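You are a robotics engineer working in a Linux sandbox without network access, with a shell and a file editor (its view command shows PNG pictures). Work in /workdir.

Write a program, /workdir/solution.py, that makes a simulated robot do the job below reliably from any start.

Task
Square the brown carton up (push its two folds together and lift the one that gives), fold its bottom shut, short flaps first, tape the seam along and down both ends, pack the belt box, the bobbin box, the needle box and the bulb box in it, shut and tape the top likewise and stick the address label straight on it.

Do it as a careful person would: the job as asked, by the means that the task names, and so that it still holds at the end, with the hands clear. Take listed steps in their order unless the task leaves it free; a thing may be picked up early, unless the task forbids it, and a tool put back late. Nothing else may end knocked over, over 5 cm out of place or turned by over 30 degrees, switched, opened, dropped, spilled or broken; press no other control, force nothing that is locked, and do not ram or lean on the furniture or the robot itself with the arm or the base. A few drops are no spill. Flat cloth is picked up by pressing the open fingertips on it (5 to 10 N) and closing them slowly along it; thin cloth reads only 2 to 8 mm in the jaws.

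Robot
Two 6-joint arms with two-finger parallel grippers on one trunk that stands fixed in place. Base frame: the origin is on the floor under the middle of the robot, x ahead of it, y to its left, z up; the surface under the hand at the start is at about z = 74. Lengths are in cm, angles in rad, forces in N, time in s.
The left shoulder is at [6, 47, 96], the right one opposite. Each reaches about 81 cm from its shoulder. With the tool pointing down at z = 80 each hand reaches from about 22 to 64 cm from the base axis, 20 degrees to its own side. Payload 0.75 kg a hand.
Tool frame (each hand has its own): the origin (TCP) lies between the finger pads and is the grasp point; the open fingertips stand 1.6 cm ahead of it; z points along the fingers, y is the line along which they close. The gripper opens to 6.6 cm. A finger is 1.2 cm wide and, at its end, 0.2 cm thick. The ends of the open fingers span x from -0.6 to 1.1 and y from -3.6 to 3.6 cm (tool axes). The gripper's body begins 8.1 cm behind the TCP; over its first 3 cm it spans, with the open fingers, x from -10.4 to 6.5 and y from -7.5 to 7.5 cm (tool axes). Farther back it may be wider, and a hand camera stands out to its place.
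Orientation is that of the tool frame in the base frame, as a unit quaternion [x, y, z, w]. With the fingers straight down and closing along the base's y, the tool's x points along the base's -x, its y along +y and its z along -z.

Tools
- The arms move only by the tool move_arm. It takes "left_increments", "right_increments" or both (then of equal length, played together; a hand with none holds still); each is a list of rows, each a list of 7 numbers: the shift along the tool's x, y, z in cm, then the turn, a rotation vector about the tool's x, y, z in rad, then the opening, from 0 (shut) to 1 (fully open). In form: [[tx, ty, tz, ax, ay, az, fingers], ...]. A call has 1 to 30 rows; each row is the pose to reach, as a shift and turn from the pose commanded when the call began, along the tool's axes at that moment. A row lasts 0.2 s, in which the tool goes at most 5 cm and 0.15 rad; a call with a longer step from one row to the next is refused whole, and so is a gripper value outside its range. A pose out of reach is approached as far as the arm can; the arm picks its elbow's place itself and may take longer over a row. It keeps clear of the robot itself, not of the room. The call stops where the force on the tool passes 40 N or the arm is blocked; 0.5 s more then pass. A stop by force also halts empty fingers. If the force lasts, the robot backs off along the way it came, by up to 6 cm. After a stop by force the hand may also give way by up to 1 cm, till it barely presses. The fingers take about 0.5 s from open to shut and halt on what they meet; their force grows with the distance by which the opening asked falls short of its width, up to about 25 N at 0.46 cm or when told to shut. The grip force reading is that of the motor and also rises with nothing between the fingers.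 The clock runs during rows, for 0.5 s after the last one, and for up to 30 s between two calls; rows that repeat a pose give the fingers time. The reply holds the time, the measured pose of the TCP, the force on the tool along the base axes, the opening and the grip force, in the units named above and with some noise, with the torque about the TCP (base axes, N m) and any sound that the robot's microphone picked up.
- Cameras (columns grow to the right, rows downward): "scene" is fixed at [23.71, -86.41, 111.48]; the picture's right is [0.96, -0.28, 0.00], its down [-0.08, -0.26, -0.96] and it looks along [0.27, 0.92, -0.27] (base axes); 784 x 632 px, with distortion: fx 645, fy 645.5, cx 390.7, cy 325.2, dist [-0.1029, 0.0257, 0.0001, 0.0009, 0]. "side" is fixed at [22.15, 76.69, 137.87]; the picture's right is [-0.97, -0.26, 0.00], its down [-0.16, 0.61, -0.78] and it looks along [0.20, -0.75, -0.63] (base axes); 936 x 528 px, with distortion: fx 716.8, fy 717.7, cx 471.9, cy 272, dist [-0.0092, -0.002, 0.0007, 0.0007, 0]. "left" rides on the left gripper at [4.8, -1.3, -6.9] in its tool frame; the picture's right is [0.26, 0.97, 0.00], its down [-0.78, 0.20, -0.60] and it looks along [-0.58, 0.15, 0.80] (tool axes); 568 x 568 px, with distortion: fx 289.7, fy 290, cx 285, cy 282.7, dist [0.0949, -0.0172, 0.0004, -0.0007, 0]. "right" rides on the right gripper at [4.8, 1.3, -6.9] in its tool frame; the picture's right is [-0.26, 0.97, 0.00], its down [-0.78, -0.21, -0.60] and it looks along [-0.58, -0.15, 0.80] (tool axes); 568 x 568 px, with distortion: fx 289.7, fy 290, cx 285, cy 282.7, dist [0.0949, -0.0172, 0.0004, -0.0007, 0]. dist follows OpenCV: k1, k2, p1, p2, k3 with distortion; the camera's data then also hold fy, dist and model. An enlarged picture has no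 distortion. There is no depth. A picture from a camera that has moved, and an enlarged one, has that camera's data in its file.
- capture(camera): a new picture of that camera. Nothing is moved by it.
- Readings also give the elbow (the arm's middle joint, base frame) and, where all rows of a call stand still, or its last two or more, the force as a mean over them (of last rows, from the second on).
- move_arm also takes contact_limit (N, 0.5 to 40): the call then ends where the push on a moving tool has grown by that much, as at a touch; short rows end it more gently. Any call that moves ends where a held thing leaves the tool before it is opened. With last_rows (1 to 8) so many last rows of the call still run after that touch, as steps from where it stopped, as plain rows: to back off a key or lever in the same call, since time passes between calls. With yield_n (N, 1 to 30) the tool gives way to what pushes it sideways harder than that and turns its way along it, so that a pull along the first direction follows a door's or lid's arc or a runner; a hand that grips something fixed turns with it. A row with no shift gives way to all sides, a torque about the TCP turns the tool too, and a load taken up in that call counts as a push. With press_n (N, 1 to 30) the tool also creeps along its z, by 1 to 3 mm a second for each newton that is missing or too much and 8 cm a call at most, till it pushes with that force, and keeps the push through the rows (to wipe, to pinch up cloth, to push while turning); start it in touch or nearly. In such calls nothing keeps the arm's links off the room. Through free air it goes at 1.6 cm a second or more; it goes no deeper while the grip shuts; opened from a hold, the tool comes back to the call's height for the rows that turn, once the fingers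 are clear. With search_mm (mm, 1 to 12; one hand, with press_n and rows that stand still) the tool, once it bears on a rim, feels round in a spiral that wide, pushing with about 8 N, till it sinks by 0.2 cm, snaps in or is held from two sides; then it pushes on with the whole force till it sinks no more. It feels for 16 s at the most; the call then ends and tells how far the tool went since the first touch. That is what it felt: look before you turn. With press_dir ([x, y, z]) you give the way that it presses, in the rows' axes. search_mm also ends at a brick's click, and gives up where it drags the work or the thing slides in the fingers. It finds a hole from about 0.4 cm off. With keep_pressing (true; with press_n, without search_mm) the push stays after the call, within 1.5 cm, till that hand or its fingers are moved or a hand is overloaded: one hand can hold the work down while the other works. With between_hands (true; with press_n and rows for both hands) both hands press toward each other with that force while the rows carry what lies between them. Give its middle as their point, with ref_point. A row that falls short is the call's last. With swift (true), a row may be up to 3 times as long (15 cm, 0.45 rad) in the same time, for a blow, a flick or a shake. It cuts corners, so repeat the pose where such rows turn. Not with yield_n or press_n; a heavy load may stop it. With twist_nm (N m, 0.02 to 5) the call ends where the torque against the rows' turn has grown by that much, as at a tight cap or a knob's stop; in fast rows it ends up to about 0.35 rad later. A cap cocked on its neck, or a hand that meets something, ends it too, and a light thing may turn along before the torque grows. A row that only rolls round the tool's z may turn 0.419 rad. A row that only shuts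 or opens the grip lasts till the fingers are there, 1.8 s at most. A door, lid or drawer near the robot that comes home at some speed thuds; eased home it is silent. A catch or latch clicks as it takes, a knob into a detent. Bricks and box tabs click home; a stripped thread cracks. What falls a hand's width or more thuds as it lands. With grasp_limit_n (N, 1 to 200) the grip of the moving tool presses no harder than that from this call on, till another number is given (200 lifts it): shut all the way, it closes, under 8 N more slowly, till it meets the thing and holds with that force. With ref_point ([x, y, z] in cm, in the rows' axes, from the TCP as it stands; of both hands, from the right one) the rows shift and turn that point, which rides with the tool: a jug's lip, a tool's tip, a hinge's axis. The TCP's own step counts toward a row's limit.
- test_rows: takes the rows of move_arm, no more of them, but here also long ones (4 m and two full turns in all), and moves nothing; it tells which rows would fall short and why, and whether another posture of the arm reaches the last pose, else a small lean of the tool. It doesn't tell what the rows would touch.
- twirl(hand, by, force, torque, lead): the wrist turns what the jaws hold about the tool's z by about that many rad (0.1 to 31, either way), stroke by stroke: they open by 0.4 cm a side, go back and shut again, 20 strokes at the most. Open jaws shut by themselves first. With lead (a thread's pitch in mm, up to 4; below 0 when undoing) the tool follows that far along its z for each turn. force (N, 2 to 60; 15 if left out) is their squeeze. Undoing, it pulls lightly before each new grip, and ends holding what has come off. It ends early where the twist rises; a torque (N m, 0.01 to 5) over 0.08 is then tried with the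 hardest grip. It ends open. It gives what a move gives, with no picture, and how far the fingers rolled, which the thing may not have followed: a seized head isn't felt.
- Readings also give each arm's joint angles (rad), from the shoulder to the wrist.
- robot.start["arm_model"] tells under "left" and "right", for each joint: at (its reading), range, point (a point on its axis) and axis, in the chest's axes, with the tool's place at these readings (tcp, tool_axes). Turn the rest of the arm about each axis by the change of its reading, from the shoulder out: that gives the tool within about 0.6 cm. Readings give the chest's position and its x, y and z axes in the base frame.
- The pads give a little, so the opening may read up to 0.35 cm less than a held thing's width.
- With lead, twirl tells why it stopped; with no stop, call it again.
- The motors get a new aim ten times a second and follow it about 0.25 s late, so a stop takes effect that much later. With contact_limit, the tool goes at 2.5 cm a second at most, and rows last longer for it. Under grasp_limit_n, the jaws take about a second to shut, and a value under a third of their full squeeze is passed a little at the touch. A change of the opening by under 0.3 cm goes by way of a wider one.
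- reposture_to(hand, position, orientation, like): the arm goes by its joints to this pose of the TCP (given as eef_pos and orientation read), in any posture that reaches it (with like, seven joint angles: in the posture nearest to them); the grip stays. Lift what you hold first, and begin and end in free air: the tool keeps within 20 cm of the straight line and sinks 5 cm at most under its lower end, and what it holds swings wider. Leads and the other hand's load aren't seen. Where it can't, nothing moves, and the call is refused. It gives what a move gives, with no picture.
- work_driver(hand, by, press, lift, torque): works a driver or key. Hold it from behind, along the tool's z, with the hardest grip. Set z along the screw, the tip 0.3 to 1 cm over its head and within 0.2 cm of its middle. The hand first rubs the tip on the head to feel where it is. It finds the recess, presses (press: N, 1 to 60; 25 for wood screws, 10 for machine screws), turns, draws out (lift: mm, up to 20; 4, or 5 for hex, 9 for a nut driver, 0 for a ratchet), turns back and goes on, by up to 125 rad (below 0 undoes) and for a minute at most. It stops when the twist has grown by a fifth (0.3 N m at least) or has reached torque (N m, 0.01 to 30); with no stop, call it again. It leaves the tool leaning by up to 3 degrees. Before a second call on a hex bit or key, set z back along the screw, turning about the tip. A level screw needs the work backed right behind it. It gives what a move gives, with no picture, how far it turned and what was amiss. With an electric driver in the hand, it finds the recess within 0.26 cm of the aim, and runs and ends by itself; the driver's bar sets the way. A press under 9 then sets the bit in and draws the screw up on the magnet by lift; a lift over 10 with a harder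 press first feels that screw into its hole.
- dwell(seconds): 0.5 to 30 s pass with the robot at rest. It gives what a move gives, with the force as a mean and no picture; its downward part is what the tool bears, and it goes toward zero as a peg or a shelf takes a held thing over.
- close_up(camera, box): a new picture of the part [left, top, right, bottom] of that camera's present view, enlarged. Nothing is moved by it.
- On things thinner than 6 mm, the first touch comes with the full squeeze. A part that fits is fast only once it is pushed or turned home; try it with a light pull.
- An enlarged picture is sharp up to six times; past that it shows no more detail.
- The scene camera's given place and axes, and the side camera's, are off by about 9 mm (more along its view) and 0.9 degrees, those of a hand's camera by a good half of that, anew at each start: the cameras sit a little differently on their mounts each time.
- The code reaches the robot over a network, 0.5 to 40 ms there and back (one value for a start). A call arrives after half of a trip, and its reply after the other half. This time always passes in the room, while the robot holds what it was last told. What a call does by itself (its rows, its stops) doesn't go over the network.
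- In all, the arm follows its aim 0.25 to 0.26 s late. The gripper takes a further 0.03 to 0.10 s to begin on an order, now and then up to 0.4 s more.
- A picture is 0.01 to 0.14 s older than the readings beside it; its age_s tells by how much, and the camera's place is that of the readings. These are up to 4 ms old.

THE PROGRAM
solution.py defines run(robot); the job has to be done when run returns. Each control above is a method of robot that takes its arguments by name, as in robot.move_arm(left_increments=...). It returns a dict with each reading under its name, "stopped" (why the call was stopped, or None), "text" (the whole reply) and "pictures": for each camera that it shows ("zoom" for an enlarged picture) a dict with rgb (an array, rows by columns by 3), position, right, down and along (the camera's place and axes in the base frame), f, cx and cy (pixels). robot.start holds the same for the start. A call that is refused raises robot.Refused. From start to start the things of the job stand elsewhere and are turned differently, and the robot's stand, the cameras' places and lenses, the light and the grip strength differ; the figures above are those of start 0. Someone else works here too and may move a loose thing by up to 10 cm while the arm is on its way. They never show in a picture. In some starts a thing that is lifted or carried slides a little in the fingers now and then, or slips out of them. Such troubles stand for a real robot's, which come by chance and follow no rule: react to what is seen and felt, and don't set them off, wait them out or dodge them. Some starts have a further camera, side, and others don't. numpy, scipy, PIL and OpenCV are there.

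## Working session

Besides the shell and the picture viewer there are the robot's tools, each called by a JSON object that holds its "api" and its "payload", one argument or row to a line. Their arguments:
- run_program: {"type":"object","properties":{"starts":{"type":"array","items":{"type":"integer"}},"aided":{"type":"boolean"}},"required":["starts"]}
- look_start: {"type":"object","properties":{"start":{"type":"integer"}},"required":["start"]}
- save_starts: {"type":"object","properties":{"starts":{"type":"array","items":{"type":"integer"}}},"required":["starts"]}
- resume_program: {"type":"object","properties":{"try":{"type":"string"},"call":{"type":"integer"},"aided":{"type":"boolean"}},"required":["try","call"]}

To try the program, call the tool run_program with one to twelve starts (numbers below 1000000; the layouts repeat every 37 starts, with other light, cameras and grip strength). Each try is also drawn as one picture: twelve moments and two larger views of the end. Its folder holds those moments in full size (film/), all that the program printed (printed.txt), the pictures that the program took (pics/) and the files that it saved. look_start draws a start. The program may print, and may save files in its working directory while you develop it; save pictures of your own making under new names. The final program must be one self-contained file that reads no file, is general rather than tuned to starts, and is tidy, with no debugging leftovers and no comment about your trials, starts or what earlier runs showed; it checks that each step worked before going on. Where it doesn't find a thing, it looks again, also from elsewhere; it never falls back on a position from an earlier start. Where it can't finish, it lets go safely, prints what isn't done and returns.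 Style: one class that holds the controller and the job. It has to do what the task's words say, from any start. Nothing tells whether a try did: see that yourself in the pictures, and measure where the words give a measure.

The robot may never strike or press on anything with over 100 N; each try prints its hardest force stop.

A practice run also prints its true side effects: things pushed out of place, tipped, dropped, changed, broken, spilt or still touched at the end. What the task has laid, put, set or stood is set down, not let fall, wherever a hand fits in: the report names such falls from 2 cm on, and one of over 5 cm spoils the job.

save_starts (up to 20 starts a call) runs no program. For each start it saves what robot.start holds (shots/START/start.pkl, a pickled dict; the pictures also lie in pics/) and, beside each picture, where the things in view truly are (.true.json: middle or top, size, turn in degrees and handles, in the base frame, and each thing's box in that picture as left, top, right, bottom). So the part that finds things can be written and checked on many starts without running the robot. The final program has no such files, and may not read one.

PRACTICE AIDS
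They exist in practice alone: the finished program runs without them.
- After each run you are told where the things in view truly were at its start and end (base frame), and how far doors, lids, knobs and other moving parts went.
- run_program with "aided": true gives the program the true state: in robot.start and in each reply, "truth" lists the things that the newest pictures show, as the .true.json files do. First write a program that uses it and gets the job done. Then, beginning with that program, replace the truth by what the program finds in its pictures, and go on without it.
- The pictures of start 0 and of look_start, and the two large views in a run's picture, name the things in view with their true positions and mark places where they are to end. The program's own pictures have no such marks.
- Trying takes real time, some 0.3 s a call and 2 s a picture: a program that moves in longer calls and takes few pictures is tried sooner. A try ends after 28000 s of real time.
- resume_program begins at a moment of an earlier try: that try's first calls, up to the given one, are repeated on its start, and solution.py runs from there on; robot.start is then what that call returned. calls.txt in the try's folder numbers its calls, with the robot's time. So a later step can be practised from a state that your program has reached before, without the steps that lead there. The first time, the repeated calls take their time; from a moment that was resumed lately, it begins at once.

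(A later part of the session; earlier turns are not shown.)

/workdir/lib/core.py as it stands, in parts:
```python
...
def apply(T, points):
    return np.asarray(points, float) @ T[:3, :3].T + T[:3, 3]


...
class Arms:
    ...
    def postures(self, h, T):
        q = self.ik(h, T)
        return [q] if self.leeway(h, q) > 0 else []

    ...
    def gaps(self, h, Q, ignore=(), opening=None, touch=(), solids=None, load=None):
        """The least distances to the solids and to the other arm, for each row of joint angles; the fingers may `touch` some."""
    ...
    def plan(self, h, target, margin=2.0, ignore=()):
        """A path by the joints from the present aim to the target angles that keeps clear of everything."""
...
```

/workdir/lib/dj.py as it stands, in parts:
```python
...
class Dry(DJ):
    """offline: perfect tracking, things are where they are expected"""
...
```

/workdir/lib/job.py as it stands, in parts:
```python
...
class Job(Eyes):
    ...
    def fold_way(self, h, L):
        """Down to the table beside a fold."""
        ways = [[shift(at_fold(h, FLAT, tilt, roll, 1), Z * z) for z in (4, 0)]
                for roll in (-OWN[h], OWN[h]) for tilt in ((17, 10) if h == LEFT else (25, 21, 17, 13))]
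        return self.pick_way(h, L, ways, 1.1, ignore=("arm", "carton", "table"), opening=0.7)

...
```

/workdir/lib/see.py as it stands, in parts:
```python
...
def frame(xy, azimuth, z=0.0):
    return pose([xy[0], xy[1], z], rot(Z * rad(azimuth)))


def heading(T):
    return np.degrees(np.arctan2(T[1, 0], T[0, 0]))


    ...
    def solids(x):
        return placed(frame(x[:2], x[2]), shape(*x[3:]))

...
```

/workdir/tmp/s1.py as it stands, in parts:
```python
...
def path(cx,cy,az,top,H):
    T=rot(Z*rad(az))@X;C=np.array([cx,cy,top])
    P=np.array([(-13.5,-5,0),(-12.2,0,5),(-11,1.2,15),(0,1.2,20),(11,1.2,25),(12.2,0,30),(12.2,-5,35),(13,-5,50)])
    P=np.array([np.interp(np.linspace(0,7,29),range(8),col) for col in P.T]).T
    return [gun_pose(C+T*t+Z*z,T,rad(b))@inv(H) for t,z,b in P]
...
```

{"api": "run_program", "payload": {
  "starts": [8,9,10,11,12,13,14,15,16,17,18,19],
  "aided": true
}}

```text
start 8: the program ran to its end; ended at 320 s after 180 calls; force stops 4, the hardest at 44 N; side effects: none; picture: runs/096_start8/film.png
truly, at the start (base frame, cm): brown carton middle [41.4, -3.0, 74.2], turned -90.0 degrees; belt box middle [51.8, 25.6, 75.9], turned -96.0 degrees; brown carton inside top [36.9, -3.0, 81.8], turned -90.0 degrees; bobbin box middle [43.3, 26.2, 75.8], turned -101.0 degrees; needle box middle [34.0, 32.2, 75.6], turned -10.0 degrees; bulb box middle [32.9, 23.8, 76.1], turned -5.0 degrees; address label middle [66.7, -27.9, 81.5], turned -87.0 degrees; order tray middle [41.9, 26.9, 74.6], turned -98.0 degrees; brown carton front bottom flap middle [32.5, -3.0, 74.2], turned to 0.0 degrees (shut 90.0, open 0.0); brown carton left bottom flap middle [32.9, 0.5, 74.8], turned to 0.0 degrees (shut 90.0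, open 0.0); brown carton back bottom flap middle [32.5, -18.0, 75.1], turned to 0.0 degrees (shut 90.0, open 0.0); brown carton left wall middle [41.4, 0.5, 74.8], turned to 2.0 degrees (shut 90.0, open 0.0); brown carton right bottom flap middle [32.9, -21.5, 74.4], turned to -0.0 degrees (shut 90.0, open 0.0); brown carton back wall middle [41.4, -18.0, 75.1], turned to 178.0 degrees (shut 90.0, open 0.0); brown carton right wall middle [41.4, -21.5, 74.4], turned to 2.0 degrees (shut 90.0, open 0.0); brown carton left top flap middle [49.9, 0.5, 74.8], turned to 0.0 degrees (shut 90.0, open 0.0)
truly, at the end (base frame, cm): brown carton middle [46.9, -3.1, 74.2], turned -112.0 degrees; belt box middle [51.8, 25.6, 75.9], turned -96.0 degrees; brown carton inside top [42.8, -1.5, 81.9], turned -112.0 degrees; bobbin box middle [43.3, 26.2, 75.8], turned -101.0 degrees; needle box middle [34.0, 32.2, 75.6], turned -10.0 degrees; bulb box middle [32.9, 23.8, 76.1], turned -5.0 degrees; address label middle [66.7, -27.9, 81.5], turned -87.0 degrees; red tape gun middle [44.4, -38.1, 76.9], turned 5.0 degrees; order tray middle [41.9, 26.9, 74.6], turned -98.0 degrees; brown carton right wall middle [40.0, -20.3, 74.4], turned to 2.0 degrees (shut 90.0, open 0.0); brown carton right bottom flap middle [32.1, -17.1, 74.4], turned to 0.0 degrees (shut 90.0, open 0.0); brown carton right top flap middle [47.9, -23.4, 74.4], turned to 0.1 degrees (shut 90.0, open 0.0); brown carton back wall middle [41.3, -17.0, 75.1], turned to 178.0 degrees (shut 90.0, open 0.0); brown carton back bottom flap middle [33.1, -13.7, 75.1], turned to 0.0 degrees (shut 90.0, open 0.0); brown carton back top flap middle [49.6, -20.3, 75.1], turned to 0.0 degrees (shut 90.0, open 0.0); folded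 blue t-shirt middle [42.9, -66.5, 77.1], turned -89.0 degrees
truly, parts that move: brown carton front bottom flap turns from 90 (shut) to 0 (open) degrees: 0 at the start, -0.1 to 0.1 on the way, -0.1 at the end; brown carton left bottom flap turns from 90 (shut) to 0 (open) degrees: 0 at the start, -0.2 to 0 on the way, -0.2 at the end; brown carton back bottom flap turns from 90 (shut) to 0 (open) degrees: 0 at the start, 0 to 0 on the way, 0 at the end; brown carton left wall turns from 90 (shut) to 0 (open) degrees: 2 at the start, 2 to 2 on the way, 2 at the end; brown carton right bottom flap turns from 90 (shut) to 0 (open) degrees: -0 at the start, -0 to -0 on the way, 0 at the end; brown carton back wall turns from 90 (shut) to 0 (open) degrees: 178 at the start, 178 to 178 on the way, 178 at the end; brown carton right wall turns from 90 (shut) to 0 (open) degrees: 2 at the start, 2 to 2 on the way, 2 at the end; brown carton left top flap turns from 90 (shut) to 0 (open) degrees: 0 at the start, 0 to 0 on the way, 0 at the end
Could not ease the carton's creases: a move was stopped (stopped in row 10 (right hand): the force on the tool passed its limit at 40 N (the readings are from after the s   at 97 ['loosen:330', 'move:412', 'play:369']
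Could not ease the carton's creases: a move was stopped (stopped in row 9 (right hand): the force on the tool passed its limit at 40 N (the readings are from after the st   at 122 ['loosen:330', 'move:412', 'play:369']
Could not ease the carton's creases: a move was stopped (stopped in row 9 (right hand): the force on the tool passed its limit at 42 N (the readings are from after the st   at 148 ['loosen:330', 'move:412', 'play:369']
Could not ease the carton's creases: a move was stopped (stopped in row 9 (right hand): the force on the tool passed its limit at 44 N (the readings are from after the st   at 173 ['loosen:330', 'move:412', 'play:369']
Not done: ease the carton's creases; push its folds together; stand it up; square it; move the carton to shut its bottom; fold the short bottom flaps; fold the long bottoreal 363s

start 9: the program ran to its end; ended at 708 s after 379 calls; force stops 0; side effects: none; picture: runs/096_start9/film.png
truly, at the start (base frame, cm): brown carton middle [44.4, -8.7, 74.2], turned -84.0 degrees; belt box middle [54.9, 14.5, 75.9], turned -88.0 degrees; brown carton inside top [39.9, -9.1, 81.8], turned -84.0 degrees; bobbin box middle [46.4, 14.0, 75.8], turned -93.0 degrees; needle box middle [36.4, 18.7, 75.6], turned -2.0 degrees; bulb box middle [36.4, 10.2, 76.1], turned 3.0 degrees; address label middle [65.0, -36.5, 81.5], turned -82.0 degrees; brown carton back bottom flap middle [37.1, -24.5, 75.1], turned to 0.0 degrees (shut 90.0, open 0.0); brown carton right bottom flap middle [37.9, -28.0, 74.4], turned to -0.0 degrees (shut 90.0, open 0.0); brown carton back wall middle [45.9, -23.6, 75.1], turned to 178.0 degrees (shut 90.0, open 0.0); brown carton front bottom flap middle [35.5, -9.6, 74.2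], turned to 0.0 degrees (shut 90.0, open 0.0); brown carton right wall middle [46.3, -27.1, 74.4], turned to 2.0 degrees (shut 90.0, open 0.0); brown carton left bottom flap middle [35.5, -6.1, 74.8], turned to 0.0 degrees (shut 90.0, open 0.0); brown carton left wall middle [44.0, -5.2, 74.8], turned to 2.0 degrees (shut 90.0, open 0.0); brown carton back top flap middle [54.8, -22.6, 75.1], turned to 0.0 degrees (shut 90.0, open 0.0); brown carton right top flap middle [54.8, -26.2, 74.4], turned to -0.0 degrees (shut 90.0, open 0.0)
truly, at the end (base frame, cm): brown carton middle [32.7, -16.5, 86.6], turned -36.0 degrees; belt box middle [54.9, 14.5, 75.9], turned -88.0 degrees; brown carton inside top [37.2, -10.3, 91.1], turned -36.0 degrees; bobbin box middle [46.4, 14.0, 75.8], turned -93.0 degrees; needle box middle [36.4, 18.7, 75.6], turned -2.0 degrees; bulb box middle [36.4, 10.2, 76.1], turned 3.0 degrees; address label middle [65.0, -36.5, 81.5], turned -82.0 degrees; brown carton front bottom flap middle [35.0, -13.4, 91.7], turned to 90.6 degrees (shut 90.0, open 0.0); brown carton right bottom flap middle [43.3, -14.6, 91.0], turned to 95.5 degrees (shut 90.0, open 0.0); brown carton right wall middle [46.3, -16.8, 86.6], turned to 89.6 degrees (shut 90.0, open 0.0); brown carton back bottom flap middle [39.5, -7.2, 91.7], turned to 90.6 degrees (shut 90.0, open 0.0); brown carton left bottom flap middle [31.2, -6.0, 90.9], turned to 95.7 degrees (shut 90.0, open 0.0); brown carton front top flap middle [32.7, -16.6, 77.8], turned to -0.4 degrees (shut 90.0, open 0.0); brown carton right top flap middle [46.3, -16.9, 78.2], turned to -0.2 degrees (shut 90.0, open 0.0); red tape gun middle [43.6, -54.9, 76.9], turned 1.0 degrees; brown carton left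 wall middle [28.2, -3.8, 86.6], turned to 89.6 degrees (shut 90.0, open 0.0)
truly, parts that move: brown carton back bottom flap turns from 90 (shut) to 0 (open) degrees: 0 at the start, -10 to 90.8 on the way, 90.6 at the end; brown carton right bottom flap turns from 90 (shut) to 0 (open) degrees: -0 at the start, -0.9 to 152.5 on the way, 95.5 at the end; brown carton back wall turns from 90 (shut) to 0 (open) degrees: 178 at the start, 45 to 178 on the way, 90.4 at the end; brown carton front bottom flap turns from 90 (shut) to 0 (open) degrees: 0 at the start, -1.5 to 90.7 on the way, 90.6 at the end; brown carton right wall turns from 90 (shut) to 0 (open) degrees: 2 at the start, 2 to 135 on the way, 89.6 at the end; brown carton left bottom flap turns from 90 (shut) to 0 (open) degrees: 0 at the start, -7 to 155.6 on the way, 95.7 at the end; brown carton left wall turns from 90 (shut) to 0 (open) degrees: 2 at the start, 2 to 135 on the way, 89.6 at the end; brown carton back top flap turns from 90 (shut) to 0 (open) degrees: 0 at the start, -0.1 to 2.9 on the way, 1.9 at the end
Could not turn the carton over: the hands have no room to work.
   at 350 ['turn_over:785', 'line_up:223']
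Could not turn the carton over: the hands have no room to work.
   at 358 ['turn_over:785', 'line_up:223']
Could not turn the carton over: the hands have no room to work.
   at 365 ['turn_over:785', 'line_up:223']
Could not turn the carton over: the hands have no room to work.
   at 372 ['turn_over:785', 'line_up:223']
Not done: turn the carton over; spread its flaps; pack the belt box; pack the bobbin box; pack the needle box; pack the bulb box; move the carton to shut its top; fold threal 1873s

start 10: the simulator could not run this start; take another

start 11: the simulator could not run this start; take another

start 12: the simulator could not run this start; take another

start 13: the program did not end by itself; ended at 112 s after 54 calls; force stops 0; side effects: none; picture: runs/096_start13/film.png
truly, at the start (base frame, cm): brown carton middle [39.6, 4.1, 74.2], turned -90.0 degrees; belt box middle [51.9, 27.3, 75.9], turned -89.0 degrees; brown carton inside top [35.1, 4.0, 81.8], turned -90.0 degrees; bobbin box middle [43.4, 26.9, 75.8], turned -94.0 degrees; needle box middle [33.5, 31.8, 75.6], turned -3.0 degrees; bulb box middle [33.3, 23.3, 76.1], turned 2.0 degrees; address label middle [64.1, -25.7, 81.5], turned -83.0 degrees; brown carton back bottom flap middle [30.8, -11.0, 75.1], turned to 0.0 degrees (shut 90.0, open 0.0); brown carton back wall middle [39.7, -10.9, 75.1], turned to 178.0 degrees (shut 90.0, open 0.0); brown carton front bottom flap middle [30.7, 4.0, 74.2], turned to 0.0 degrees (shut 90.0, open 0.0); brown carton left bottom flap middle [31.1, 7.5, 74.8], turned to 0.0 degrees (shut 90.0, open 0.0); brown carton left wall middle [39.6, 7.6, 74.8], turned to 2.0 degrees (shut 90.0, open 0.0); brown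 carton back top flap middle [48.6, -10.9, 75.1], turned to 0.0 degrees (shut 90.0, open 0.0); brown carton front top flap middle [48.5, 4.1, 74.2], turned to 0.0 degrees (shut 90.0, open 0.0); brown carton left top flap middle [48.1, 7.6, 74.8], turned to 0.0 degrees (shut 90.0, open 0.0); order tray middle [41.9, 27.5, 74.6], turned -91.0 degrees
truly, at the end (base frame, cm): brown carton middle [39.6, 4.1, 74.2], turned -90.0 degrees; belt box middle [51.9, 27.3, 75.9], turned -89.0 degrees; brown carton inside top [35.1, 4.0, 81.8], turned -90.0 degrees; bobbin box middle [43.4, 26.9, 75.8], turned -94.0 degrees; needle box middle [33.5, 31.8, 75.6], turned -3.0 degrees; bulb box middle [33.3, 23.3, 76.1], turned 2.0 degrees; address label middle [64.1, -25.7, 81.5], turned -83.0 degrees; red tape gun middle [42.6, -37.9, 76.9], turned 0.0 degrees; order tray middle [41.9, 27.5, 74.6], turned -91.0 degrees; brown carton right bottom flap middle [31.2, -14.5, 74.4], turned to -0.0 degrees (shut 90.0, open 0.0); brown carton right wall middle [39.7, -14.5, 74.4], turned to 2.0 degrees (shut 90.0, open 0.0); brown carton back bottom flap middle [30.8, -11.0, 75.1], turned to 0.0 degrees (shut 90.0, open 0.0); brown carton back wall middle [39.7, -10.9, 75.1], turned to 178.0 degrees (shut 90.0, open 0.0); brown carton right top flap middle [48.2, -14.4, 74.4], turned to -0.0 degrees (shut 90.0, open 0.0); brown carton left bottom flap middle [31.1, 7.5, 74.8], turned to 0.0 degrees (shut 90.0, open 0.0); brown carton left wall middle [39.6, 7.6, 74.8], turned to 2.0 degrees (shut 90.0, open 0.0)
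truly, parts that move: brown carton back bottom flap turns from 90 (shut) to 0 (open) degrees: 0 at the start, 0 to 0 on the way, 0 at the end; brown carton back wall turns from 90 (shut) to 0 (open) degrees: 178 at the start, 178 to 178 on the way, 178 at the end; brown carton front bottom flap turns from 90 (shut) to 0 (open) degrees: 0 at the start, 0 to 0 on the way, 0 at the end; brown carton left bottom flap turns from 90 (shut) to 0 (open) degrees: 0 at the start, 0 to 0 on the way, 0 at the end; brown carton left wall turns from 90 (shut) to 0 (open) degrees: 2 at the start, 2 to 2 on the way, 2 at the end; brown carton back top flap turns from 90 (shut) to 0 (open) degrees: 0 at the start, 0 to 0 on the way, 0 at the end; brown carton front top flap turns from 90 (shut) to 0 (open) degrees: 0 at the start, 0 to 0 on the way, 0 at the end; brown carton left top flap turns from 90 (shut) to 0 (open) degrees: 0 at the start, 0 to 0 on the way, 0 at the end

start 14: the program ran to its end; ended at 1869 s after 1189 calls; force stops 0; side effects: none; picture: runs/096_start14/film.png
truly, at the start (base frame, cm): brown carton middle [45.7, -0.9, 74.2], turned -88.0 degrees; belt box middle [53.1, 25.7, 75.9], turned -88.0 degrees; brown carton inside top [41.3, -1.0, 81.8], turned -88.0 degrees; bobbin box middle [44.6, 25.2, 75.8], turned -93.0 degrees; needle box middle [34.6, 29.8, 75.6], turned -2.0 degrees; bulb box middle [34.6, 21.3, 76.1], turned 3.0 degrees; address label middle [67.2, -27.6, 81.5], turned -80.0 degrees; order tray middle [43.1, 25.7, 74.6], turned -90.0 degrees; brown carton back bottom flap middle [37.4, -16.2, 75.1], turned to 0.0 degrees (shut 90.0, open 0.0); brown carton front bottom flap middle [36.9, -1.2, 74.2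], turned to 0.0 degrees (shut 90.0, open 0.0); brown carton left bottom flap middle [37.1, 2.3, 74.8], turned to 0.0 degrees (shut 90.0, open 0.0); brown carton right bottom flap middle [37.9, -19.7, 74.4], turned to -0.0 degrees (shut 90.0, open 0.0); brown carton left wall middle [45.6, 2.6, 74.8], turned to 2.0 degrees (shut 90.0, open 0.0); brown carton back wall middle [46.3, -15.9, 75.1], turned to 178.0 degrees (shut 90.0, open 0.0); brown carton right wall middle [46.4, -19.4, 74.4], turned to 2.0 degrees (shut 90.0, open 0.0); brown carton left top flap middle [54.1, 2.9, 74.8], turned to 0.0 degrees (shut 90.0, open 0.0)
truly, at the end (base frame, cm): brown carton middle [32.9, -17.0, 79.2], turned 141.0 degrees; belt box middle [39.6, -13.9, 76.2], turned 50.0 degrees; brown carton inside top [37.7, -11.0, 74.8], turned 141.0 degrees; bobbin box middle [34.5, -10.0, 76.0], turned 52.0 degrees; needle box middle [37.3, -10.6, 78.6], turned -128.0 degrees; bulb box middle [37.3, -10.7, 81.5], turned -128.0 degrees; address label middle [35.4, -13.6, 84.5], turned -128.0 degrees; brown carton front top flap middle [35.3, -14.0, 84.3], turned to 90.3 degrees (shut 90.0, open 0.0); brown carton left top flap middle [43.3, -15.6, 83.7], turned to 93.9 degrees (shut 90.0, open 0.0); red tape gun middle [45.0, -42.4, 76.9], turned -4.0 degrees; order tray middle [43.1, 25.7, 74.6], turned -90.0 degrees; brown carton left wall middle [46.3, -18.0, 79.2], turned to 88.9 degrees (shut 90.0, open 0.0); brown carton back top flap middle [39.9, -7.9, 84.3], turned to 90.3 degrees (shut 90.0, open 0.0); brown carton right top flap middle [31.9, -6.3, 83.7], turned to 92.7 degrees (shut 90.0, open 0.0); brown carton front bottom flap middle [35.3, -14.0, 74.2], turned to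 90.0 degrees (shut 90.0, open 0.0); brown carton left bottom flap middle [43.3, -15.6, 74.5], turned to 89.7 degrees (shut 90.0, open 0.0)
truly, parts that move: brown carton back bottom flap turns from 90 (shut) to 0 (open) degrees: 0 at the start, -8 to 90.6 on the way, 90 at the end; brown carton front bottom flap turns from 90 (shut) to 0 (open) degrees: 0 at the start, -0.9 to 90.5 on the way, 90 at the end; brown carton left bottom flap turns from 90 (shut) to 0 (open) degrees: 0 at the start, -3.4 to 151.4 on the way, 89.7 at the end; brown carton right bottom flap turns from 90 (shut) to 0 (open) degrees: -0 at the start, -4.7 to 155.4 on the way, 89.8 at the end; brown carton left wall turns from 90 (shut) to 0 (open) degrees: 2 at the start, 2 to 135 on the way, 88.9 at the end; brown carton back wall turns from 90 (shut) to 0 (open) degrees: 178 at the start, 45 to 178 on the way, 91.1 at the end; brown carton right wall turns from 90 (shut) to 0 (open) degrees: 2 at the start, 2 to 135 on the way, 88.9 at the end; brown carton left top flap turns from 90 (shut) to 0 (open) degrees: 0 at the start, -1.1 to 155.2 on the way, 93.9 at the end
   no rips at 0 (12.549999999999999, -0.4, 57, -6.5)
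   no rips at 0.9 (12.549999999999999, -0.4, 57, -6.5)
Could not pack the needle box: a move was stopped (stopped in row 4 (left hand): the held thing left the tool; the commanded pose is now the measured one).
   at 506 ['pack_box:886', 'move:412', 'play:369']
   bare left 0.0 [1.3]
Could not check the top's tape: a stretch of the seam is bare.
   at 776 ['check_tape:734']
   bare left 0.0 [1.3]
Could not check the top's tape: a stretch of the seam is bare.
   at 883 ['check_tape:734']
   no rips at 0 (12.549999999999999, -0.4, 57, -6.5)
   no rips at 0.9 (12.549999999999999, -0.4, 57, -6.5)
   no rips at -0.9 (12.549999999999999, -0.4, 57, -6.5)
   no rips at 1.7 (12.549999999999999, -0.4, 57, -6.5)
   no rips at -1.7 (12.549999999999999, -0.4, 57, -6.5)
   bare left 0.0 [1.3]
Could not check the top's tape: a stretch of the seam is bare.
   at 1028 ['check_tape:734']
   label off by [-0.2 -0.1] 0.55
The carton is packed, taped and labelled.
real 3376s

start 15: the program ran to its end; ended at 1219 s after 744 calls; force stops 0; side effects: none; picture: runs/096_start15/film.png
truly, at the start (base frame, cm): brown carton middle [46.3, -6.3, 74.2], turned -91.0 degrees; belt box middle [35.9, 30.7, 75.9], turned 85.0 degrees; brown carton inside top [41.9, -6.2, 81.8], turned -91.0 degrees; bobbin box middle [44.4, 30.2, 75.8], turned 80.0 degrees; needle box middle [53.8, 24.4, 75.6], turned 171.0 degrees; bulb box middle [54.7, 32.9, 76.1], turned 176.0 degrees; address label middle [65.7, -32.5, 81.5], turned -88.0 degrees; brown carton left bottom flap middle [37.9, -2.7, 74.8], turned to 0.0 degrees (shut 90.0, open 0.0); brown carton front bottom flap middle [37.5, -6.2, 74.2], turned to 0.0 degrees (shut 90.0, open 0.0); brown carton left wall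 middle [46.4, -2.8, 74.8], turned to 2.0 degrees (shut 90.0, open 0.0); brown carton back bottom flap middle [37.2, -21.1, 75.1], turned to 0.0 degrees (shut 90.0, open 0.0); brown carton back wall middle [46.1, -21.3, 75.1], turned to 178.0 degrees (shut 90.0, open 0.0); brown carton right bottom flap middle [37.5, -24.7, 74.4], turned to -0.0 degrees (shut 90.0, open 0.0); brown carton left top flap middle [54.9, -3.0, 74.8], turned to 0.0 degrees (shut 90.0, open 0.0); brown carton front top flap middle [55.2, -6.5, 74.2], turned to 0.0 degrees (shut 90.0, open 0.0); brown carton right wall middle [46.0, -24.8, 74.4], turned to 2.0 degrees (shut 90.0, open 0.0)
truly, at the end (base frame, cm): brown carton middle [34.9, -16.6, 79.2], turned 148.0 degrees; belt box middle [41.3, -12.9, 76.2], turned 58.0 degrees; brown carton inside top [39.0, -10.1, 74.8], turned 148.0 degrees; bobbin box middle [35.6, -9.6, 76.0], turned -122.0 degrees; needle box middle [38.8, -10.2, 78.6], turned 58.0 degrees; bulb box middle [38.7, -10.2, 81.5], turned 59.0 degrees; address label middle [36.8, -12.9, 84.5], turned -122.0 degrees; red tape gun middle [41.6, -40.7, 76.9], turned -1.0 degrees; brown carton front top flap middle [36.9, -13.4, 84.3], turned to 90.6 degrees (shut 90.0, open 0.0); brown carton left top flap middle [45.2, -14.0, 83.6], turned to 95.1 degrees (shut 90.0, open 0.0); order tray middle [45.8, 29.6, 74.6], turned 83.0 degrees; brown carton left wall middle [48.5, -16.0, 79.2], turned to 89.8 degrees (shut 90.0, open 0.0); brown carton right top flap middle [32.7, -6.2, 83.7], turned to 93.7 degrees (shut 90.0, open 0.0); brown carton back top flap middle [41.0, -6.8, 84.3], turned to 90.4 degrees (shut 90.0, open 0.0); brown carton front bottom flap middle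 [36.9, -13.4, 74.2], turned to 90.0 degrees (shut 90.0, open 0.0); brown carton left bottom flap middle [45.2, -14.0, 74.5], turned to 89.7 degrees (shut 90.0, open 0.0)
truly, parts that move: brown carton left bottom flap turns from 90 (shut) to 0 (open) degrees: 0 at the start, -2.1 to 152.7 on the way, 89.7 at the end; brown carton front bottom flap turns from 90 (shut) to 0 (open) degrees: 0 at the start, -1.5 to 90.7 on the way, 90 at the end; brown carton left wall turns from 90 (shut) to 0 (open) degrees: 2 at the start, 2 to 135 on the way, 89.8 at the end; brown carton back bottom flap turns from 90 (shut) to 0 (open) degrees: 0 at the start, -8.4 to 90.8 on the way, 90 at the end; brown carton back wall turns from 90 (shut) to 0 (open) degrees: 178 at the start, 45 to 178 on the way, 90.2 at the end; brown carton right bottom flap turns from 90 (shut) to 0 (open) degrees: -0 at the start, -2.1 to 155.6 on the way, 89.7 at the end; brown carton left top flap turns from 90 (shut) to 0 (open) degrees: 0 at the start, -0.7 to 156.5 on the way, 95.1 at the end; brown carton front top flap turns from 90 (shut) to 0 (open) degrees: 0 at the start, -71.7 to 90.7 on the way, 90.6 at the end
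   no rips at 0 (12.549999999999999, -0.4, 57, -6.5)
   no rips at 0.9 (12.549999999999999, -0.4, 57, -6.5)
Could not pack the belt box: a move was stopped (stopped in row 4 (left hand): the held thing left the tool; the commanded pose is now the measured one).
   at 430 ['pack_box:886', 'move:412', 'play:369']
   label off by [-0.4 -0.1] -0.39
The carton is packed, taped and labelled.
real 2465s

start 16: the program ran to its end; ended at 1248 s after 687 calls; force stops 0; side effects: none; picture: runs/096_start16/film.png
truly, at the start (base frame, cm): brown carton middle [37.7, -2.9, 74.2], turned -90.0 degrees; belt box middle [49.2, 25.2, 75.9], turned -75.0 degrees; brown carton inside top [33.3, -2.9, 81.8], turned -90.0 degrees; bobbin box middle [41.0, 22.8, 75.8], turned -80.0 degrees; needle box middle [30.2, 25.2, 75.6], turned 11.0 degrees; bulb box middle [32.1, 16.9, 76.1], turned 16.0 degrees; address label middle [61.8, -31.4, 81.5], turned -81.0 degrees; order tray middle [39.4, 23.0, 74.6], turned -77.0 degrees; brown carton front bottom flap middle [28.9, -2.9, 74.2], turned to 0.0 degrees (shut 90.0, open 0.0); brown carton left bottom flap middle [29.2, 0.6, 74.8], turned to 0.0 degrees (shut 90.0, open 0.0); brown carton back bottom flap middle [29.0, -17.9, 75.1], turned to 0.0 degrees (shut 90.0, open 0.0); brown carton left wall middle [37.7, 0.6, 74.8], turned to 2.0 degrees (shut 90.0, open 0.0); brown carton back wall middle [37.8, -17.9, 75.1], turned to 178.0 degrees (shut 90.0, open 0.0); brown carton left top flap middle [46.2, 0.7, 74.8], turned to 0.0 degrees (shut 90.0, open 0.0); brown carton front top flap middle [46.6, -2.8, 74.2], turned to 0.0 degrees (shut 90.0, open 0.0); brown carton back top flap middle [46.7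, -17.8, 75.1], turned to 0.0 degrees (shut 90.0, open 0.0)
truly, at the end (base frame, cm): brown carton middle [34.8, -11.3, 79.2], turned 144.0 degrees; belt box middle [41.4, -7.5, 76.1], turned -126.0 degrees; brown carton inside top [39.3, -5.1, 74.8], turned 144.0 degrees; bobbin box middle [36.4, -3.8, 76.1], turned 54.0 degrees; needle box middle [39.3, -4.6, 78.6], turned -126.0 degrees; bulb box middle [38.8, -4.9, 81.5], turned 50.0 degrees; address label middle [37.2, -7.7, 84.5], turned -125.0 degrees; red tape gun middle [36.6, -48.8, 76.9], turned 7.0 degrees; order tray middle [39.4, 23.0, 74.6], turned -77.0 degrees; brown carton front top flap middle [37.0, -8.2, 84.3], turned to 90.5 degrees (shut 90.0, open 0.0); brown carton left top flap middle [45.3, -9.4, 83.6], turned to 95.2 degrees (shut 90.0, open 0.0); brown carton left wall middle [48.4, -11.6, 79.2], turned to 90.4 degrees (shut 90.0, open 0.0); brown carton back top flap middle [41.6, -2.0, 84.3], turned to 90.4 degrees (shut 90.0, open 0.0); brown carton right top flap middle [33.3, -0.9, 83.7], turned to 93.0 degrees (shut 90.0, open 0.0); brown carton front bottom flap middle [37.0, -8.2, 74.2], turned to 90.0 degrees (shut 90.0, open 0.0); label feeder middle [64.3, -31.0, 77.7], turned -81.0 degrees
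truly, parts that move: brown carton front bottom flap turns from 90 (shut) to 0 (open) degrees: 0 at the start, -1.5 to 90.7 on the way, 90 at the end; brown carton left bottom flap turns from 90 (shut) to 0 (open) degrees: 0 at the start, -1.5 to 152.8 on the way, 89.7 at the end; brown carton back bottom flap turns from 90 (shut) to 0 (open) degrees: 0 at the start, -1.4 to 90.7 on the way, 90 at the end; brown carton left wall turns from 90 (shut) to 0 (open) degrees: 2 at the start, 2 to 135 on the way, 90.4 at the end; brown carton back wall turns from 90 (shut) to 0 (open) degrees: 178 at the start, 45 to 178 on the way, 89.6 at the end; brown carton left top flap turns from 90 (shut) to 0 (open) degrees: 0 at the start, -0.9 to 156.5 on the way, 95.2 at the end; brown carton front top flap turns from 90 (shut) to 0 (open) degrees: 0 at the start, -69.1 to 90.6 on the way, 90.5 at the end; brown carton back top flap turns from 90 (shut) to 0 (open) degrees: 0 at the start, -68.4 to 90.7 on the way, 90.4 at the end
   label off by [-0.6  0.1] -0.11
The carton is packed, taped and labelled.
real 2424s

start 17: the simulator could not run this start; take another

start 18: the program ran to its end; ended at 580 s after 401 calls; force stops 1, the hardest at 40 N; side effects: pk tray was pushed out of place; picture: runs/096_start18/film.png
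truly, at the start (base frame, cm): brown carton middle [40.9, 11.7, 74.2], turned -85.0 degrees; belt box middle [47.6, 36.6, 75.9], turned -84.0 degrees; brown carton inside top [36.5, 11.3, 81.8], turned -85.0 degrees; bobbin box middle [39.2, 35.5, 75.8], turned -89.0 degrees; needle box middle [28.9, 39.4, 75.6], turned 2.0 degrees; bulb box middle [29.5, 31.0, 76.1], turned 7.0 degrees; address label middle [58.7, -15.1, 81.5], turned -86.0 degrees; order tray middle [37.7, 35.9, 74.6], turned -86.0 degrees; brown carton back bottom flap middle [33.4, -4.0, 75.1], turned to 0.0 degrees (shut 90.0, open 0.0); brown carton back wall middle [42.3, -3.2, 75.1], turned to 178.0 degrees (shut 90.0, open 0.0); brown carton left top flap middle [49.1, 16.0, 74.8], turned to 0.0 degrees (shut 90.0, open 0.0); brown carton front bottom flap middle [32.1, 10.9, 74.2], turned to 0.0 degrees (shut 90.0, open 0.0); brown carton left wall middle [40.6, 15.2, 74.8], turned to 2.0 degrees (shut 90.0, open 0.0); brown carton left bottom flap middle [32.1, 14.4, 74.8], turned to 0.0 degrees (shut 90.0, open 0.0); brown carton front top flap middle [49.8, 12.5, 74.2], turned to 0.0 degrees (shut 90.0, open 0.0); brown carton back top flap middle [51.1, -2.4, 75.1], turned to 0.0 degrees (shut 90.0, open 0.0)
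truly, at the end (base frame, cm): brown carton middle [47.2, 4.7, 74.2], turned -115.0 degrees; belt box middle [54.3, 31.3, 75.9], turned -83.0 degrees; brown carton inside top [43.2, 6.6, 81.8], turned -115.0 degrees; bobbin box middle [43.6, 29.7, 75.8], turned -108.0 degrees; needle box middle [35.5, 33.7, 75.6], turned 3.0 degrees; bulb box middle [36.3, 25.2, 76.1], turned 8.0 degrees; address label middle [58.7, -15.1, 81.5], turned -86.0 degrees; red tape gun middle [41.2, -32.3, 76.9], turned -1.0 degrees; order tray middle [44.2, 30.3, 74.6], turned -85.0 degrees; folded blue t-shirt middle [37.9, -56.5, 77.1], turned -89.0 degrees; folded blue t-shirt middle [38.9, -56.1, 75.0], turned -91.0 degrees; brown carton right top flap middle [47.0, -15.6, 74.7], turned to 0.1 degrees (shut 90.0, open 0.0); brown carton right wall middle [39.3, -12.0, 74.7], turned to 3.8 degrees (shut 90.0, open 0.0); brown carton left bottom flap middle [41.0, 11.6, 75.1], turned to -0.2 degrees (shut 90.0, open 0.0); brown carton back top flap middle [48.8, -12.6, 75.6], turned to 0.0 degrees (shut 90.0, open 0.0); brown carton back wall middle [40.8, -8.8, 75.6], turned to 176.2 degrees (shut 90.0, open 0.0)
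truly, parts that move: brown carton back bottom flap turns from 90 (shut) to 0 (open) degrees: 0 at the start, 0 to 0 on the way, 0 at the end; brown carton back wall turns from 90 (shut) to 0 (open) degrees: 178 at the start, 161 to 178 on the way, 176.2 at the end; brown carton left top flap turns from 90 (shut) to 0 (open) degrees: 0 at the start, 0 to 0 on the way, 0 at the end; brown carton front bottom flap turns from 90 (shut) to 0 (open) degrees: 0 at the start, -0.2 to 1.4 on the way, 0 at the end; brown carton left wall turns from 90 (shut) to 0 (open) degrees: 2 at the start, 2 to 19 on the way, 3.8 at the end; brown carton left bottom flap turns from 90 (shut) to 0 (open) degrees: 0 at the start, -0.2 to 0.2 on the way, -0.2 at the end; brown carton front top flap turns from 90 (shut) to 0 (open) degrees: 0 at the start, 0 to 0.1 on the way, 0.1 at the end; brown carton back top flap turns from 90 (shut) to 0 (open) degrees: 0 at the start, 0 to 0 on the way, 0 at the end
Could not push its folds together: the fingers slip over the folds.
   at 122 ['squeeze:361', 'insist:352']
Could not push its folds together: the fingers slip over the folds.
   at 204 ['squeeze:361', 'insist:352']
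Could not push its folds together: the fingers slip over the folds.
   at 317 ['squeeze:361', 'insist:352']
Could not push its folds together: a move was stopped (stopped in row 5 (right hand): the force on the tool passed its limit at 40 N (the readings are from after the stop   at 394 ['squeeze:360', 'go:344', 'move:412', 'play:369']
Not done: push its folds together; stand it up; square it; move the carton to shut its bottom; fold the short bottom flaps; fold the long bottom flaps; take the tape gun;real 1640s

start 19: the program ran to its end; ended at 731 s after 449 calls; force stops 0; side effects: none; picture: runs/096_start19/film.png
truly, at the start (base frame, cm): brown carton middle [43.2, -9.0, 74.2], turned -82.0 degrees; belt box middle [51.6, 18.6, 75.9], turned -88.0 degrees; brown carton inside top [38.8, -9.6, 81.8], turned -82.0 degrees; bobbin box middle [43.1, 18.1, 75.8], turned -93.0 degrees; needle box middle [33.1, 22.9, 75.6], turned -2.0 degrees; bulb box middle [33.1, 14.4, 76.1], turned 3.0 degrees; address label middle [65.7, -36.3, 81.5], turned -92.0 degrees; order tray middle [41.6, 18.6, 74.6], turned -90.0 degrees; brown carton front bottom flap middle [34.4, -10.3, 74.2], turned to 0.0 degrees (shut 90.0, open 0.0); brown carton left bottom flap middle [34.3, -6.7, 74.8], turned to 0.0 degrees (shut 90.0, open 0.0); brown carton back bottom flap middle [36.5, -25.1, 75.1], turned to 0.0 degrees (shut 90.0, open 0.0); brown carton left wall middle [42.7, -5.5, 74.8], turned to 2.0 degrees (shut 90.0, open 0.0); brown carton back wall middle [45.3, -23.9, 75.1], turned to 178.0 degrees (shut 90.0, open 0.0); brown carton right bottom flap middle [37.4, -28.5, 74.4], turned to -0.0 degrees (shut 90.0, open 0.0); brown carton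 right wall middle [45.8, -27.4, 74.4], turned to 2.0 degrees (shut 90.0, open 0.0); brown carton left top flap middle [51.1, -4.4, 74.8], turned to 0.0 degrees (shut 90.0, open 0.0)
truly, at the end (base frame, cm): brown carton middle [28.1, -10.0, 86.6], turned -88.0 degrees; belt box middle [51.6, 18.7, 75.9], turned -88.0 degrees; brown carton inside top [35.8, -9.8, 91.1], turned -88.0 degrees; bobbin box middle [43.1, 18.2, 75.8], turned -93.0 degrees; needle box middle [33.1, 22.9, 75.6], turned -2.0 degrees; bulb box middle [33.1, 14.4, 76.1], turned 3.0 degrees; address label middle [65.7, -36.3, 81.5], turned -92.0 degrees; brown carton front bottom flap middle [28.2, -10.0, 95.5], turned to 0.5 degrees (shut 90.0, open 0.0); brown carton right bottom flap middle [34.2, -26.1, 95.1], turned to 0.0 degrees (shut 90.0, open 0.0); brown carton left bottom flap middle [33.7, -3.9, 95.1], turned to 0.3 degrees (shut 90.0, open 0.0); brown carton back bottom flap middle [39.8, -20.0, 95.5], turned to -1.4 degrees (shut 90.0, open 0.0); brown carton left wall middle [33.7, -3.9, 86.6], turned to 46.6 degrees (shut 90.0, open 0.0); brown carton right wall middle [34.2, -26.1, 86.6], turned to 46.6 degrees (shut 90.0, open 0.0); brown carton back wall middle [39.7, -20.0, 86.6], turned to 133.4 degrees (shut 90.0, open 0.0); brown carton front top flap middle [28.2, -10.0, 77.8], turned to 1.4 degrees (shut 90.0, open 0.0); brown carton left top flap middle [33.7, -3.8, 78.2], turned to -0.5 degrees (shut 90.0, open 0.0)
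truly, parts that move: brown carton front bottom flap turns from 90 (shut) to 0 (open) degrees: 0 at the start, -0.4 to 0.5 on the way, 0.5 at the end; brown carton left bottom flap turns from 90 (shut) to 0 (open) degrees: 0 at the start, -0.5 to 1.2 on the way, 0.3 at the end; brown carton back bottom flap turns from 90 (shut) to 0 (open) degrees: 0 at the start, -8.4 to 0.2 on the way, -1.4 at the end; brown carton left wall turns from 90 (shut) to 0 (open) degrees: 2 at the start, 2 to 84.9 on the way, 46.6 at the end; brown carton back wall turns from 90 (shut) to 0 (open) degrees: 178 at the start, 95.1 to 178 on the way, 133.4 at the end; brown carton right bottom flap turns from 90 (shut) to 0 (open) degrees: -0 at the start, -0 to 0.1 on the way, 0 at the end; brown carton right wall turns from 90 (shut) to 0 (open) degrees: 2 at the start, 2 to 84.9 on the way, 46.6 at the end; brown carton left top flap turns from 90 (shut) to 0 (open) degrees: 0 at the start, -0.5 to 0.2 on the way, -0.5 at the end
Could not push its folds together: the fingers slip over the folds.
   at 121 ['squeeze:361', 'insist:352']
Could not push its folds together: the fingers slip over the folds.
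   at 185 ['squeeze:361', 'insist:352']
Could not push its folds together: the fingers slip over the folds.
   at 254 ['squeeze:361', 'insist:352']
Could not square it: a thing does not stay in its place.
   at 404 ['square_up:470', 'line_up:229']
Could not square it: a thing does not stay in its place.
   at 448 ['square_up:470', 'line_up:229']
real 1755s
```

```bash
cd /workdir; free -g | head -2; tail -3 runs/096_start13/printed.txt; sed -n 1,30p runs/096_start8/log.txt | cut -c1-190
```

```text
               total        used        free      shared  buff/cache   available
Mem:               3           0           3           0           0           3
   MOVED folded blue t-shirt #4..4 by [ 1.   0.4 -2.1] tilt 0
   MOVED folded blue t-shirt #4..53 by [-1.  -0.4  2.1] tilt 0
   MOVED folded blue t-shirt #53..53 by [ 1.   0.4 -2.1] tilt 0
   MOVED folded blue t-shirt #53..55 by [-1.  -0.4  2.1] tilt 0
   MOVED folded blue t-shirt #58..58 by [ 1.   0.4 -2.1] tilt 0
== 1 find the things #61
   place [41.7 -3.3 -0.5] [43.7 -2.3] -16.46 0.9
pressed #69 l: tip [41.4  4.9 75.1] err [ 0.2 -0.1  1.3] F [-6.  8. 20.] g 4.5 r: tip [ 41.2 -26.1  75.4] err [0.2 0.2 1.1] F [-5. -3. 28.] g 4.53
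   T pressed [41.4, -3.0, 74.2]y-90.0t0 rw:2
slid #71 l: tip [46.6  5.4 75.1] err [ 0.5 -0.7  1.4] F [-10.   7.  11.] g 4.59 r: tip [ 37.9 -24.3  75.4] err [ 1.5 -0.3  1.2] F [ 8. -4. 13.] g 4.56
   T slid [44.5, -2.2, 74.2]y-106.0t0 rw:2
   dragged to [ 44.6  -2.5 -16.6   2.2  -0. ]
edge #93 l: tip [34.5 -1.9 77.6] err [-0.1 -0.  -0. ] F [-4.  8.  4.] g 6.6 r: tip [ 37.6 -25.8  79.8] err [-0.1  0.   0. ] F [ 4.  2. -4.] g 6.6
   T edge [45.0, -2.4, 74.2]y-108.0t0 rw:2
pin #95 l: tip [34.6 -1.7 77.2] err [ 0.4 -1.2  2.3] F [-2.  0. 16.] g 6.39 r: tip [ 37.6 -25.8  79.8] err [-0.1  0.   0. ] F [ 3.  1. -2.] g 6.6
   T pin [45.0, -2.3, 74.2]y-108.0t0 rw:2
   floor 74.27 pin 0.25
   ! 97 ['stopped in row 10 (right hand): the force on the tool passed its limit at 40 N (the readings are from after the stop); the commanded pose is now the
Could not ease the carton's creases: a move was stopped (stopped in row 10 (right hand): the force on the tool passed its limit at 40 N (the readings are from after the stop); the commanded 
   at 97 ['loosen:330', 'move:412', 'play:369']
   T trouble [45.0, -2.4, 74.2]y-108.0t0 rw:2
   place [ 44.6  -2.6 -16.6] [44.6 -2.6] -16.58 0.9
edge #118 l: tip [35.  -1.8 77.5] err [-0.1 -0.  -0. ] F [-4.  8.  4.] g 6.6 r: tip [ 37.8 -25.8  80. ] err [0.1 0.1 0.2] F [ 2.  1. -4.] g 6.6
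   T edge [45.4, -2.6, 74.2]y-108.0t0 rw:2
pin #120 l: tip [35.2 -1.5 77.2] err [ 0.6 -1.1  2.4] F [ 0. -2. 17.] g 6.42 r: tip [ 37.8 -25.7  80. ] err [0.1 0.1 0.2] F [ 2.  1. -3.] g 6.6
   T pin [45.4, -2.6, 74.2]y-108.0t0 rw:2
   floor 74.25 pin 0.25
   ! 122 ['stopped in row 9 (right hand): the force on the tool passed its limit at 40 N (the readings are from after the stop); the commanded pose is now the 
Could not ease the carton's creases: a move was stopped (stopped in row 9 (right hand): the force on the tool passed its limit at 40 N (the readings are from after the stop); the commanded p
   at 122 ['loosen:330', 'move:412', 'play:369']
```

```bash
cd /workdir; grep -v "^   T\|^edge\|^pin\|^pressed" runs/096_start18/log.txt | sed -n 1,42p | cut -c1-170
```

```text
   MOVED folded blue t-shirt #4..4 by [ 1.   0.4 -2.1] tilt 0
   MOVED folded blue t-shirt #4..6 by [-1.  -0.4  2.1] tilt 0
   MOVED folded blue t-shirt #8..8 by [ 1.   0.4 -2.1] tilt 0
   MOVED folded blue t-shirt #8..10 by [-1.  -0.4  2.1] tilt 0
   MOVED folded blue t-shirt #10..10 by [ 1.   0.4 -2.1] tilt 0
   MOVED folded blue t-shirt #10..12 by [-1.  -0.4  2.1] tilt 0
   MOVED folded blue t-shirt #12..12 by [ 1.   0.4 -2.1] tilt 0
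   MOVED folded blue t-shirt #12..16 by [-1.  -0.4  2.1] tilt 0
   ! 18 ["left hand out of reach, approached as far as the arm can: row 14 (row 14: the arm would meet the robot's body; short by 0.2 cm and 0.07 rad)"]
   MOVED folded blue t-shirt #19..19 by [ 1.   0.4 -2.1] tilt 0
   MOVED folded blue t-shirt #19..21 by [-1.  -0.4  2.1] tilt 0
   MOVED folded blue t-shirt #21..21 by [ 1.   0.4 -2.1] tilt 0
   MOVED folded blue t-shirt #21..25 by [-1.  -0.4  2.1] tilt 0
   MOVED folded blue t-shirt #48..48 by [ 1.   0.4 -2.1] tilt 0
   MOVED folded blue t-shirt #48..50 by [-1.  -0.4  2.1] tilt 0
   MOVED folded blue t-shirt #50..50 by [ 1.   0.4 -2.1] tilt 0
   MOVED folded blue t-shirt #50..53 by [-1.  -0.4  2.1] tilt 0
   MOVED folded blue t-shirt #53..53 by [ 1.   0.4 -2.1] tilt 0
== 1 find the things #56
   place [40.8 11.9  5.1] [44.8 10.9] -14.88 0.64
slid #70 l: tip [45.6 16.1 74.9] err [-1.  -2.2  0.7] F [-11.   5.  14.] g 4.52 r: tip [ 39.1 -11.   75.4] err [1.  0.4 1.6] F [6. 4. 9.] g 4.58
   dragged to [ 45.6  10.8 -16.1   2.5  -0. ]
   floor 74.11 pin 0.17
lift #96 l: tip [36.5 12.2 76.7] err [ 0.4 -0.9  1.6] F [-3.  4. 24.] g 6.38 r: tip [ 39.2 -11.   81.6] err [-0.1 -0.8 -1. ] F [  9.   5. -12.] g 6.59
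== 2 ease the carton's creases #104
   MOVED belt box #103..110 by [ 1.7 -1.5  0. ] tilt 0
   MOVED bobbin box #103..110 by [ 1.6 -1.6  0. ] tilt 0
   MOVED needle box #103..110 by [ 1.6 -1.7  0. ] tilt 0
   MOVED bulb box #103..110 by [ 1.7 -1.8  0. ] tilt 0
   MOVED order tray #55..110 by [ 1.6 -1.7  0. ] tilt 0
on table #116 l: tip [49.5 21.1 74.4] err [-0.1 -1.6  0.9] F [-10.   6.  16.] g 4.52 r: tip [ 37.5 -16.1  74.4] err [0.2 0.2 0.7] F [-5. -7. 13.] g 4.6
   tips apart 39.09
   tips apart 35.85
Could not push its folds together: the fingers slip over the folds.
   at 122 ['squeeze:361', 'insist:352']
   place [ 46.7   9.8 -18. ] [45.7  9.8] -21.96 0.9
slid #143 l: tip [48.6 16.5 74.8] err [ 0.6 -0.7  1. ] F [11. -3.  2.] g 4.58 r: tip [ 38.1 -11.8  75.4] err [ 1.7 -0.4  1.4] F [10.  3.  6.] g 4.54
   dragged to [ 46.5   9.6 -21.5   2.5   0. ]
   floor 74.11 pin 0.16
lift #170 l: tip [37.4 11.8 77. ] err [ 0.5 -0.9  1.8] F [-1.  1. 22.] g 6.37 r: tip [ 41.  -12.4  82. ] err [-0.3 -0.4 -0.7] F [ 7.  4. -9.] g 6.59
== 2 ease the carton's creases #178
   MOVED belt box #177..185 by [ 2.4 -1.6  0. ] tilt 0
```

```bash
cd /workdir; sed -n 103,123p runs/096_start18/calls.txt | cut -c1-150; grep -A3 "on table #116" runs/096_start18/log.txt | cut -c1-150; grep "MOVED order" runs/096_start*/log.txt; python - <<'E'
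import sys; sys.path.insert(0,'lib')
from dj import *
c=Dry('runs/096_start18/s104.pkl')
print(c.places); T,h=c.solids['tray'];print(T[:3,3],heading(T),h)
x=c.places['carton'];L=frame(x[:2],x[2])
w,room=c.fold_way(LEFT,L);print(room,[apply(L@T,[0,0,TIP]) for T in w],np.round((L@w[0])[:3,:3],2).tolist())
q=c.postures(LEFT,L@w[0])[0];c.opening[LEFT]=.7;nodes=[c.aim[LEFT]]+c.plan(LEFT,q,1.5);print(np.round(nodes,2).tolist())
Q=np.concatenate([np.linspace(a,b,8) for a,b in zip(nodes,nodes[1:])]);g=c.gaps(LEFT,Q)
for k in('tray','bulb box','bobbin box','table'):print(k,g[k])
print([apply(c.fk(LEFT,q),[0,0,TIP]) for q in Q[::2]])
E
```

```text
103 157.1 s capture
104 158.5 s dwell
105 165.0 s move_arm
106 168.1 s move_arm
107 168.9 s move_arm
108 169.6 s move_arm
109 170.3 s move_arm
110 170.3 s capture
111 170.4 s capture
112 170.4 s capture
113 171.5 s move_arm
114 172.2 s move_arm
115 172.9 s move_arm
116 175.1 s move_arm
117 175.1 s close_up
118 176.6 s move_arm
119 178.3 s move_arm
120 178.4 s capture
121 178.4 s capture
122 178.5 s capture
123 178.8 s close_up
on table #116 l: tip [49.5 21.1 74.4] err [-0.1 -1.6  0.9] F [-10.   6.  16.] g 4.52 r: tip [ 37.5 -16.1  74.4] err [0.2 0.2 0.7] F [-5. -7. 13.] g 4.
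   T on table [46.8, 9.9, 74.2]y-108.0t0 rw:3
   tips apart 39.09
   tips apart 35.85
runs/096_start18/log.txt:   MOVED order tray #55..110 by [ 1.6 -1.7  0. ] tilt 0
runs/096_start18/log.txt:   MOVED order tray #112..185 by [ 2.4 -1.7  0. ] tilt 0
runs/096_start18/log.txt:   MOVED order tray #187..301 by [ 1.2 -0.8  0. ] tilt 0
runs/096_start18/log.txt:   MOVED order tray #303..379 by [ 1.3 -1.4  0. ] tilt 0
{'carton': array([ 46.3,  10.6, -17.2,   4.8,  -0. ]), 'belt box': array([ 47.1,  36.8, -85.7]), 'bobbin box': array([39. , 36. , 91.4]), 'needle box': array([28.5, 39.8,  1.5]), 'bulb box': array([29.2, 31.4,  7.3]), 'tape gun': array([ 40.6, -33.9,  -0.8]), 'address label': array([ 58.7, -14.8,   3.3])}
[37.3 36.3 74. ] 4.592907903287468 [15.2 10.2  1.3]
1.1 [array([50.1, 22.7, 78.2]), array([50.1, 22.7, 74.2])] [[-0.28, -0.96, -0.09], [-0.91, 0.3, -0.28], [0.29, 0.0, -0.96]]
[[1.17, 0.42, 2.2, -1.66, 0.59, 0.81], [0.38, 0.61, 1.39, 0.33, 1.14, 1.51], [0.38, 0.71, 1.43, 0.35, 1.01, 1.46]]
tray [9.2 9.3 8.  5.9 5.  5.  6.2 9.2 9.2 8.4 7.6 6.8 6.  5.3 4.6 3.9]
bulb box [10.8 10.3 10.3 10.1 11.1 11.7 14.  17.5 17.5 17.2 16.9 16.5 15.9 15.3 14.8 14.2]
bobbin box [15.3 13.4 10.9  7.8  6.2  6.5  8.4 12.1 12.1 11.6 11.1 10.7 10.1  9.7  9.2  8.7]
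table [ 4.1  4.7  5.   5.   5.2  5.9  7.4 10.  10.   9.2  8.3  7.4  6.6  5.7  4.9  4. ]
[array([33.7, 12.6, 79.9]), array([42.1, 19.6, 80.6]), array([45. , 24.4, 80. ]), array([47.5, 23.9, 81.5]), array([50.1, 22.7, 84.2]), array([50.1, 22.7, 82.5]), array([50.1, 22.6, 80.8]), array([50.1, 22.7, 79.1])]
```

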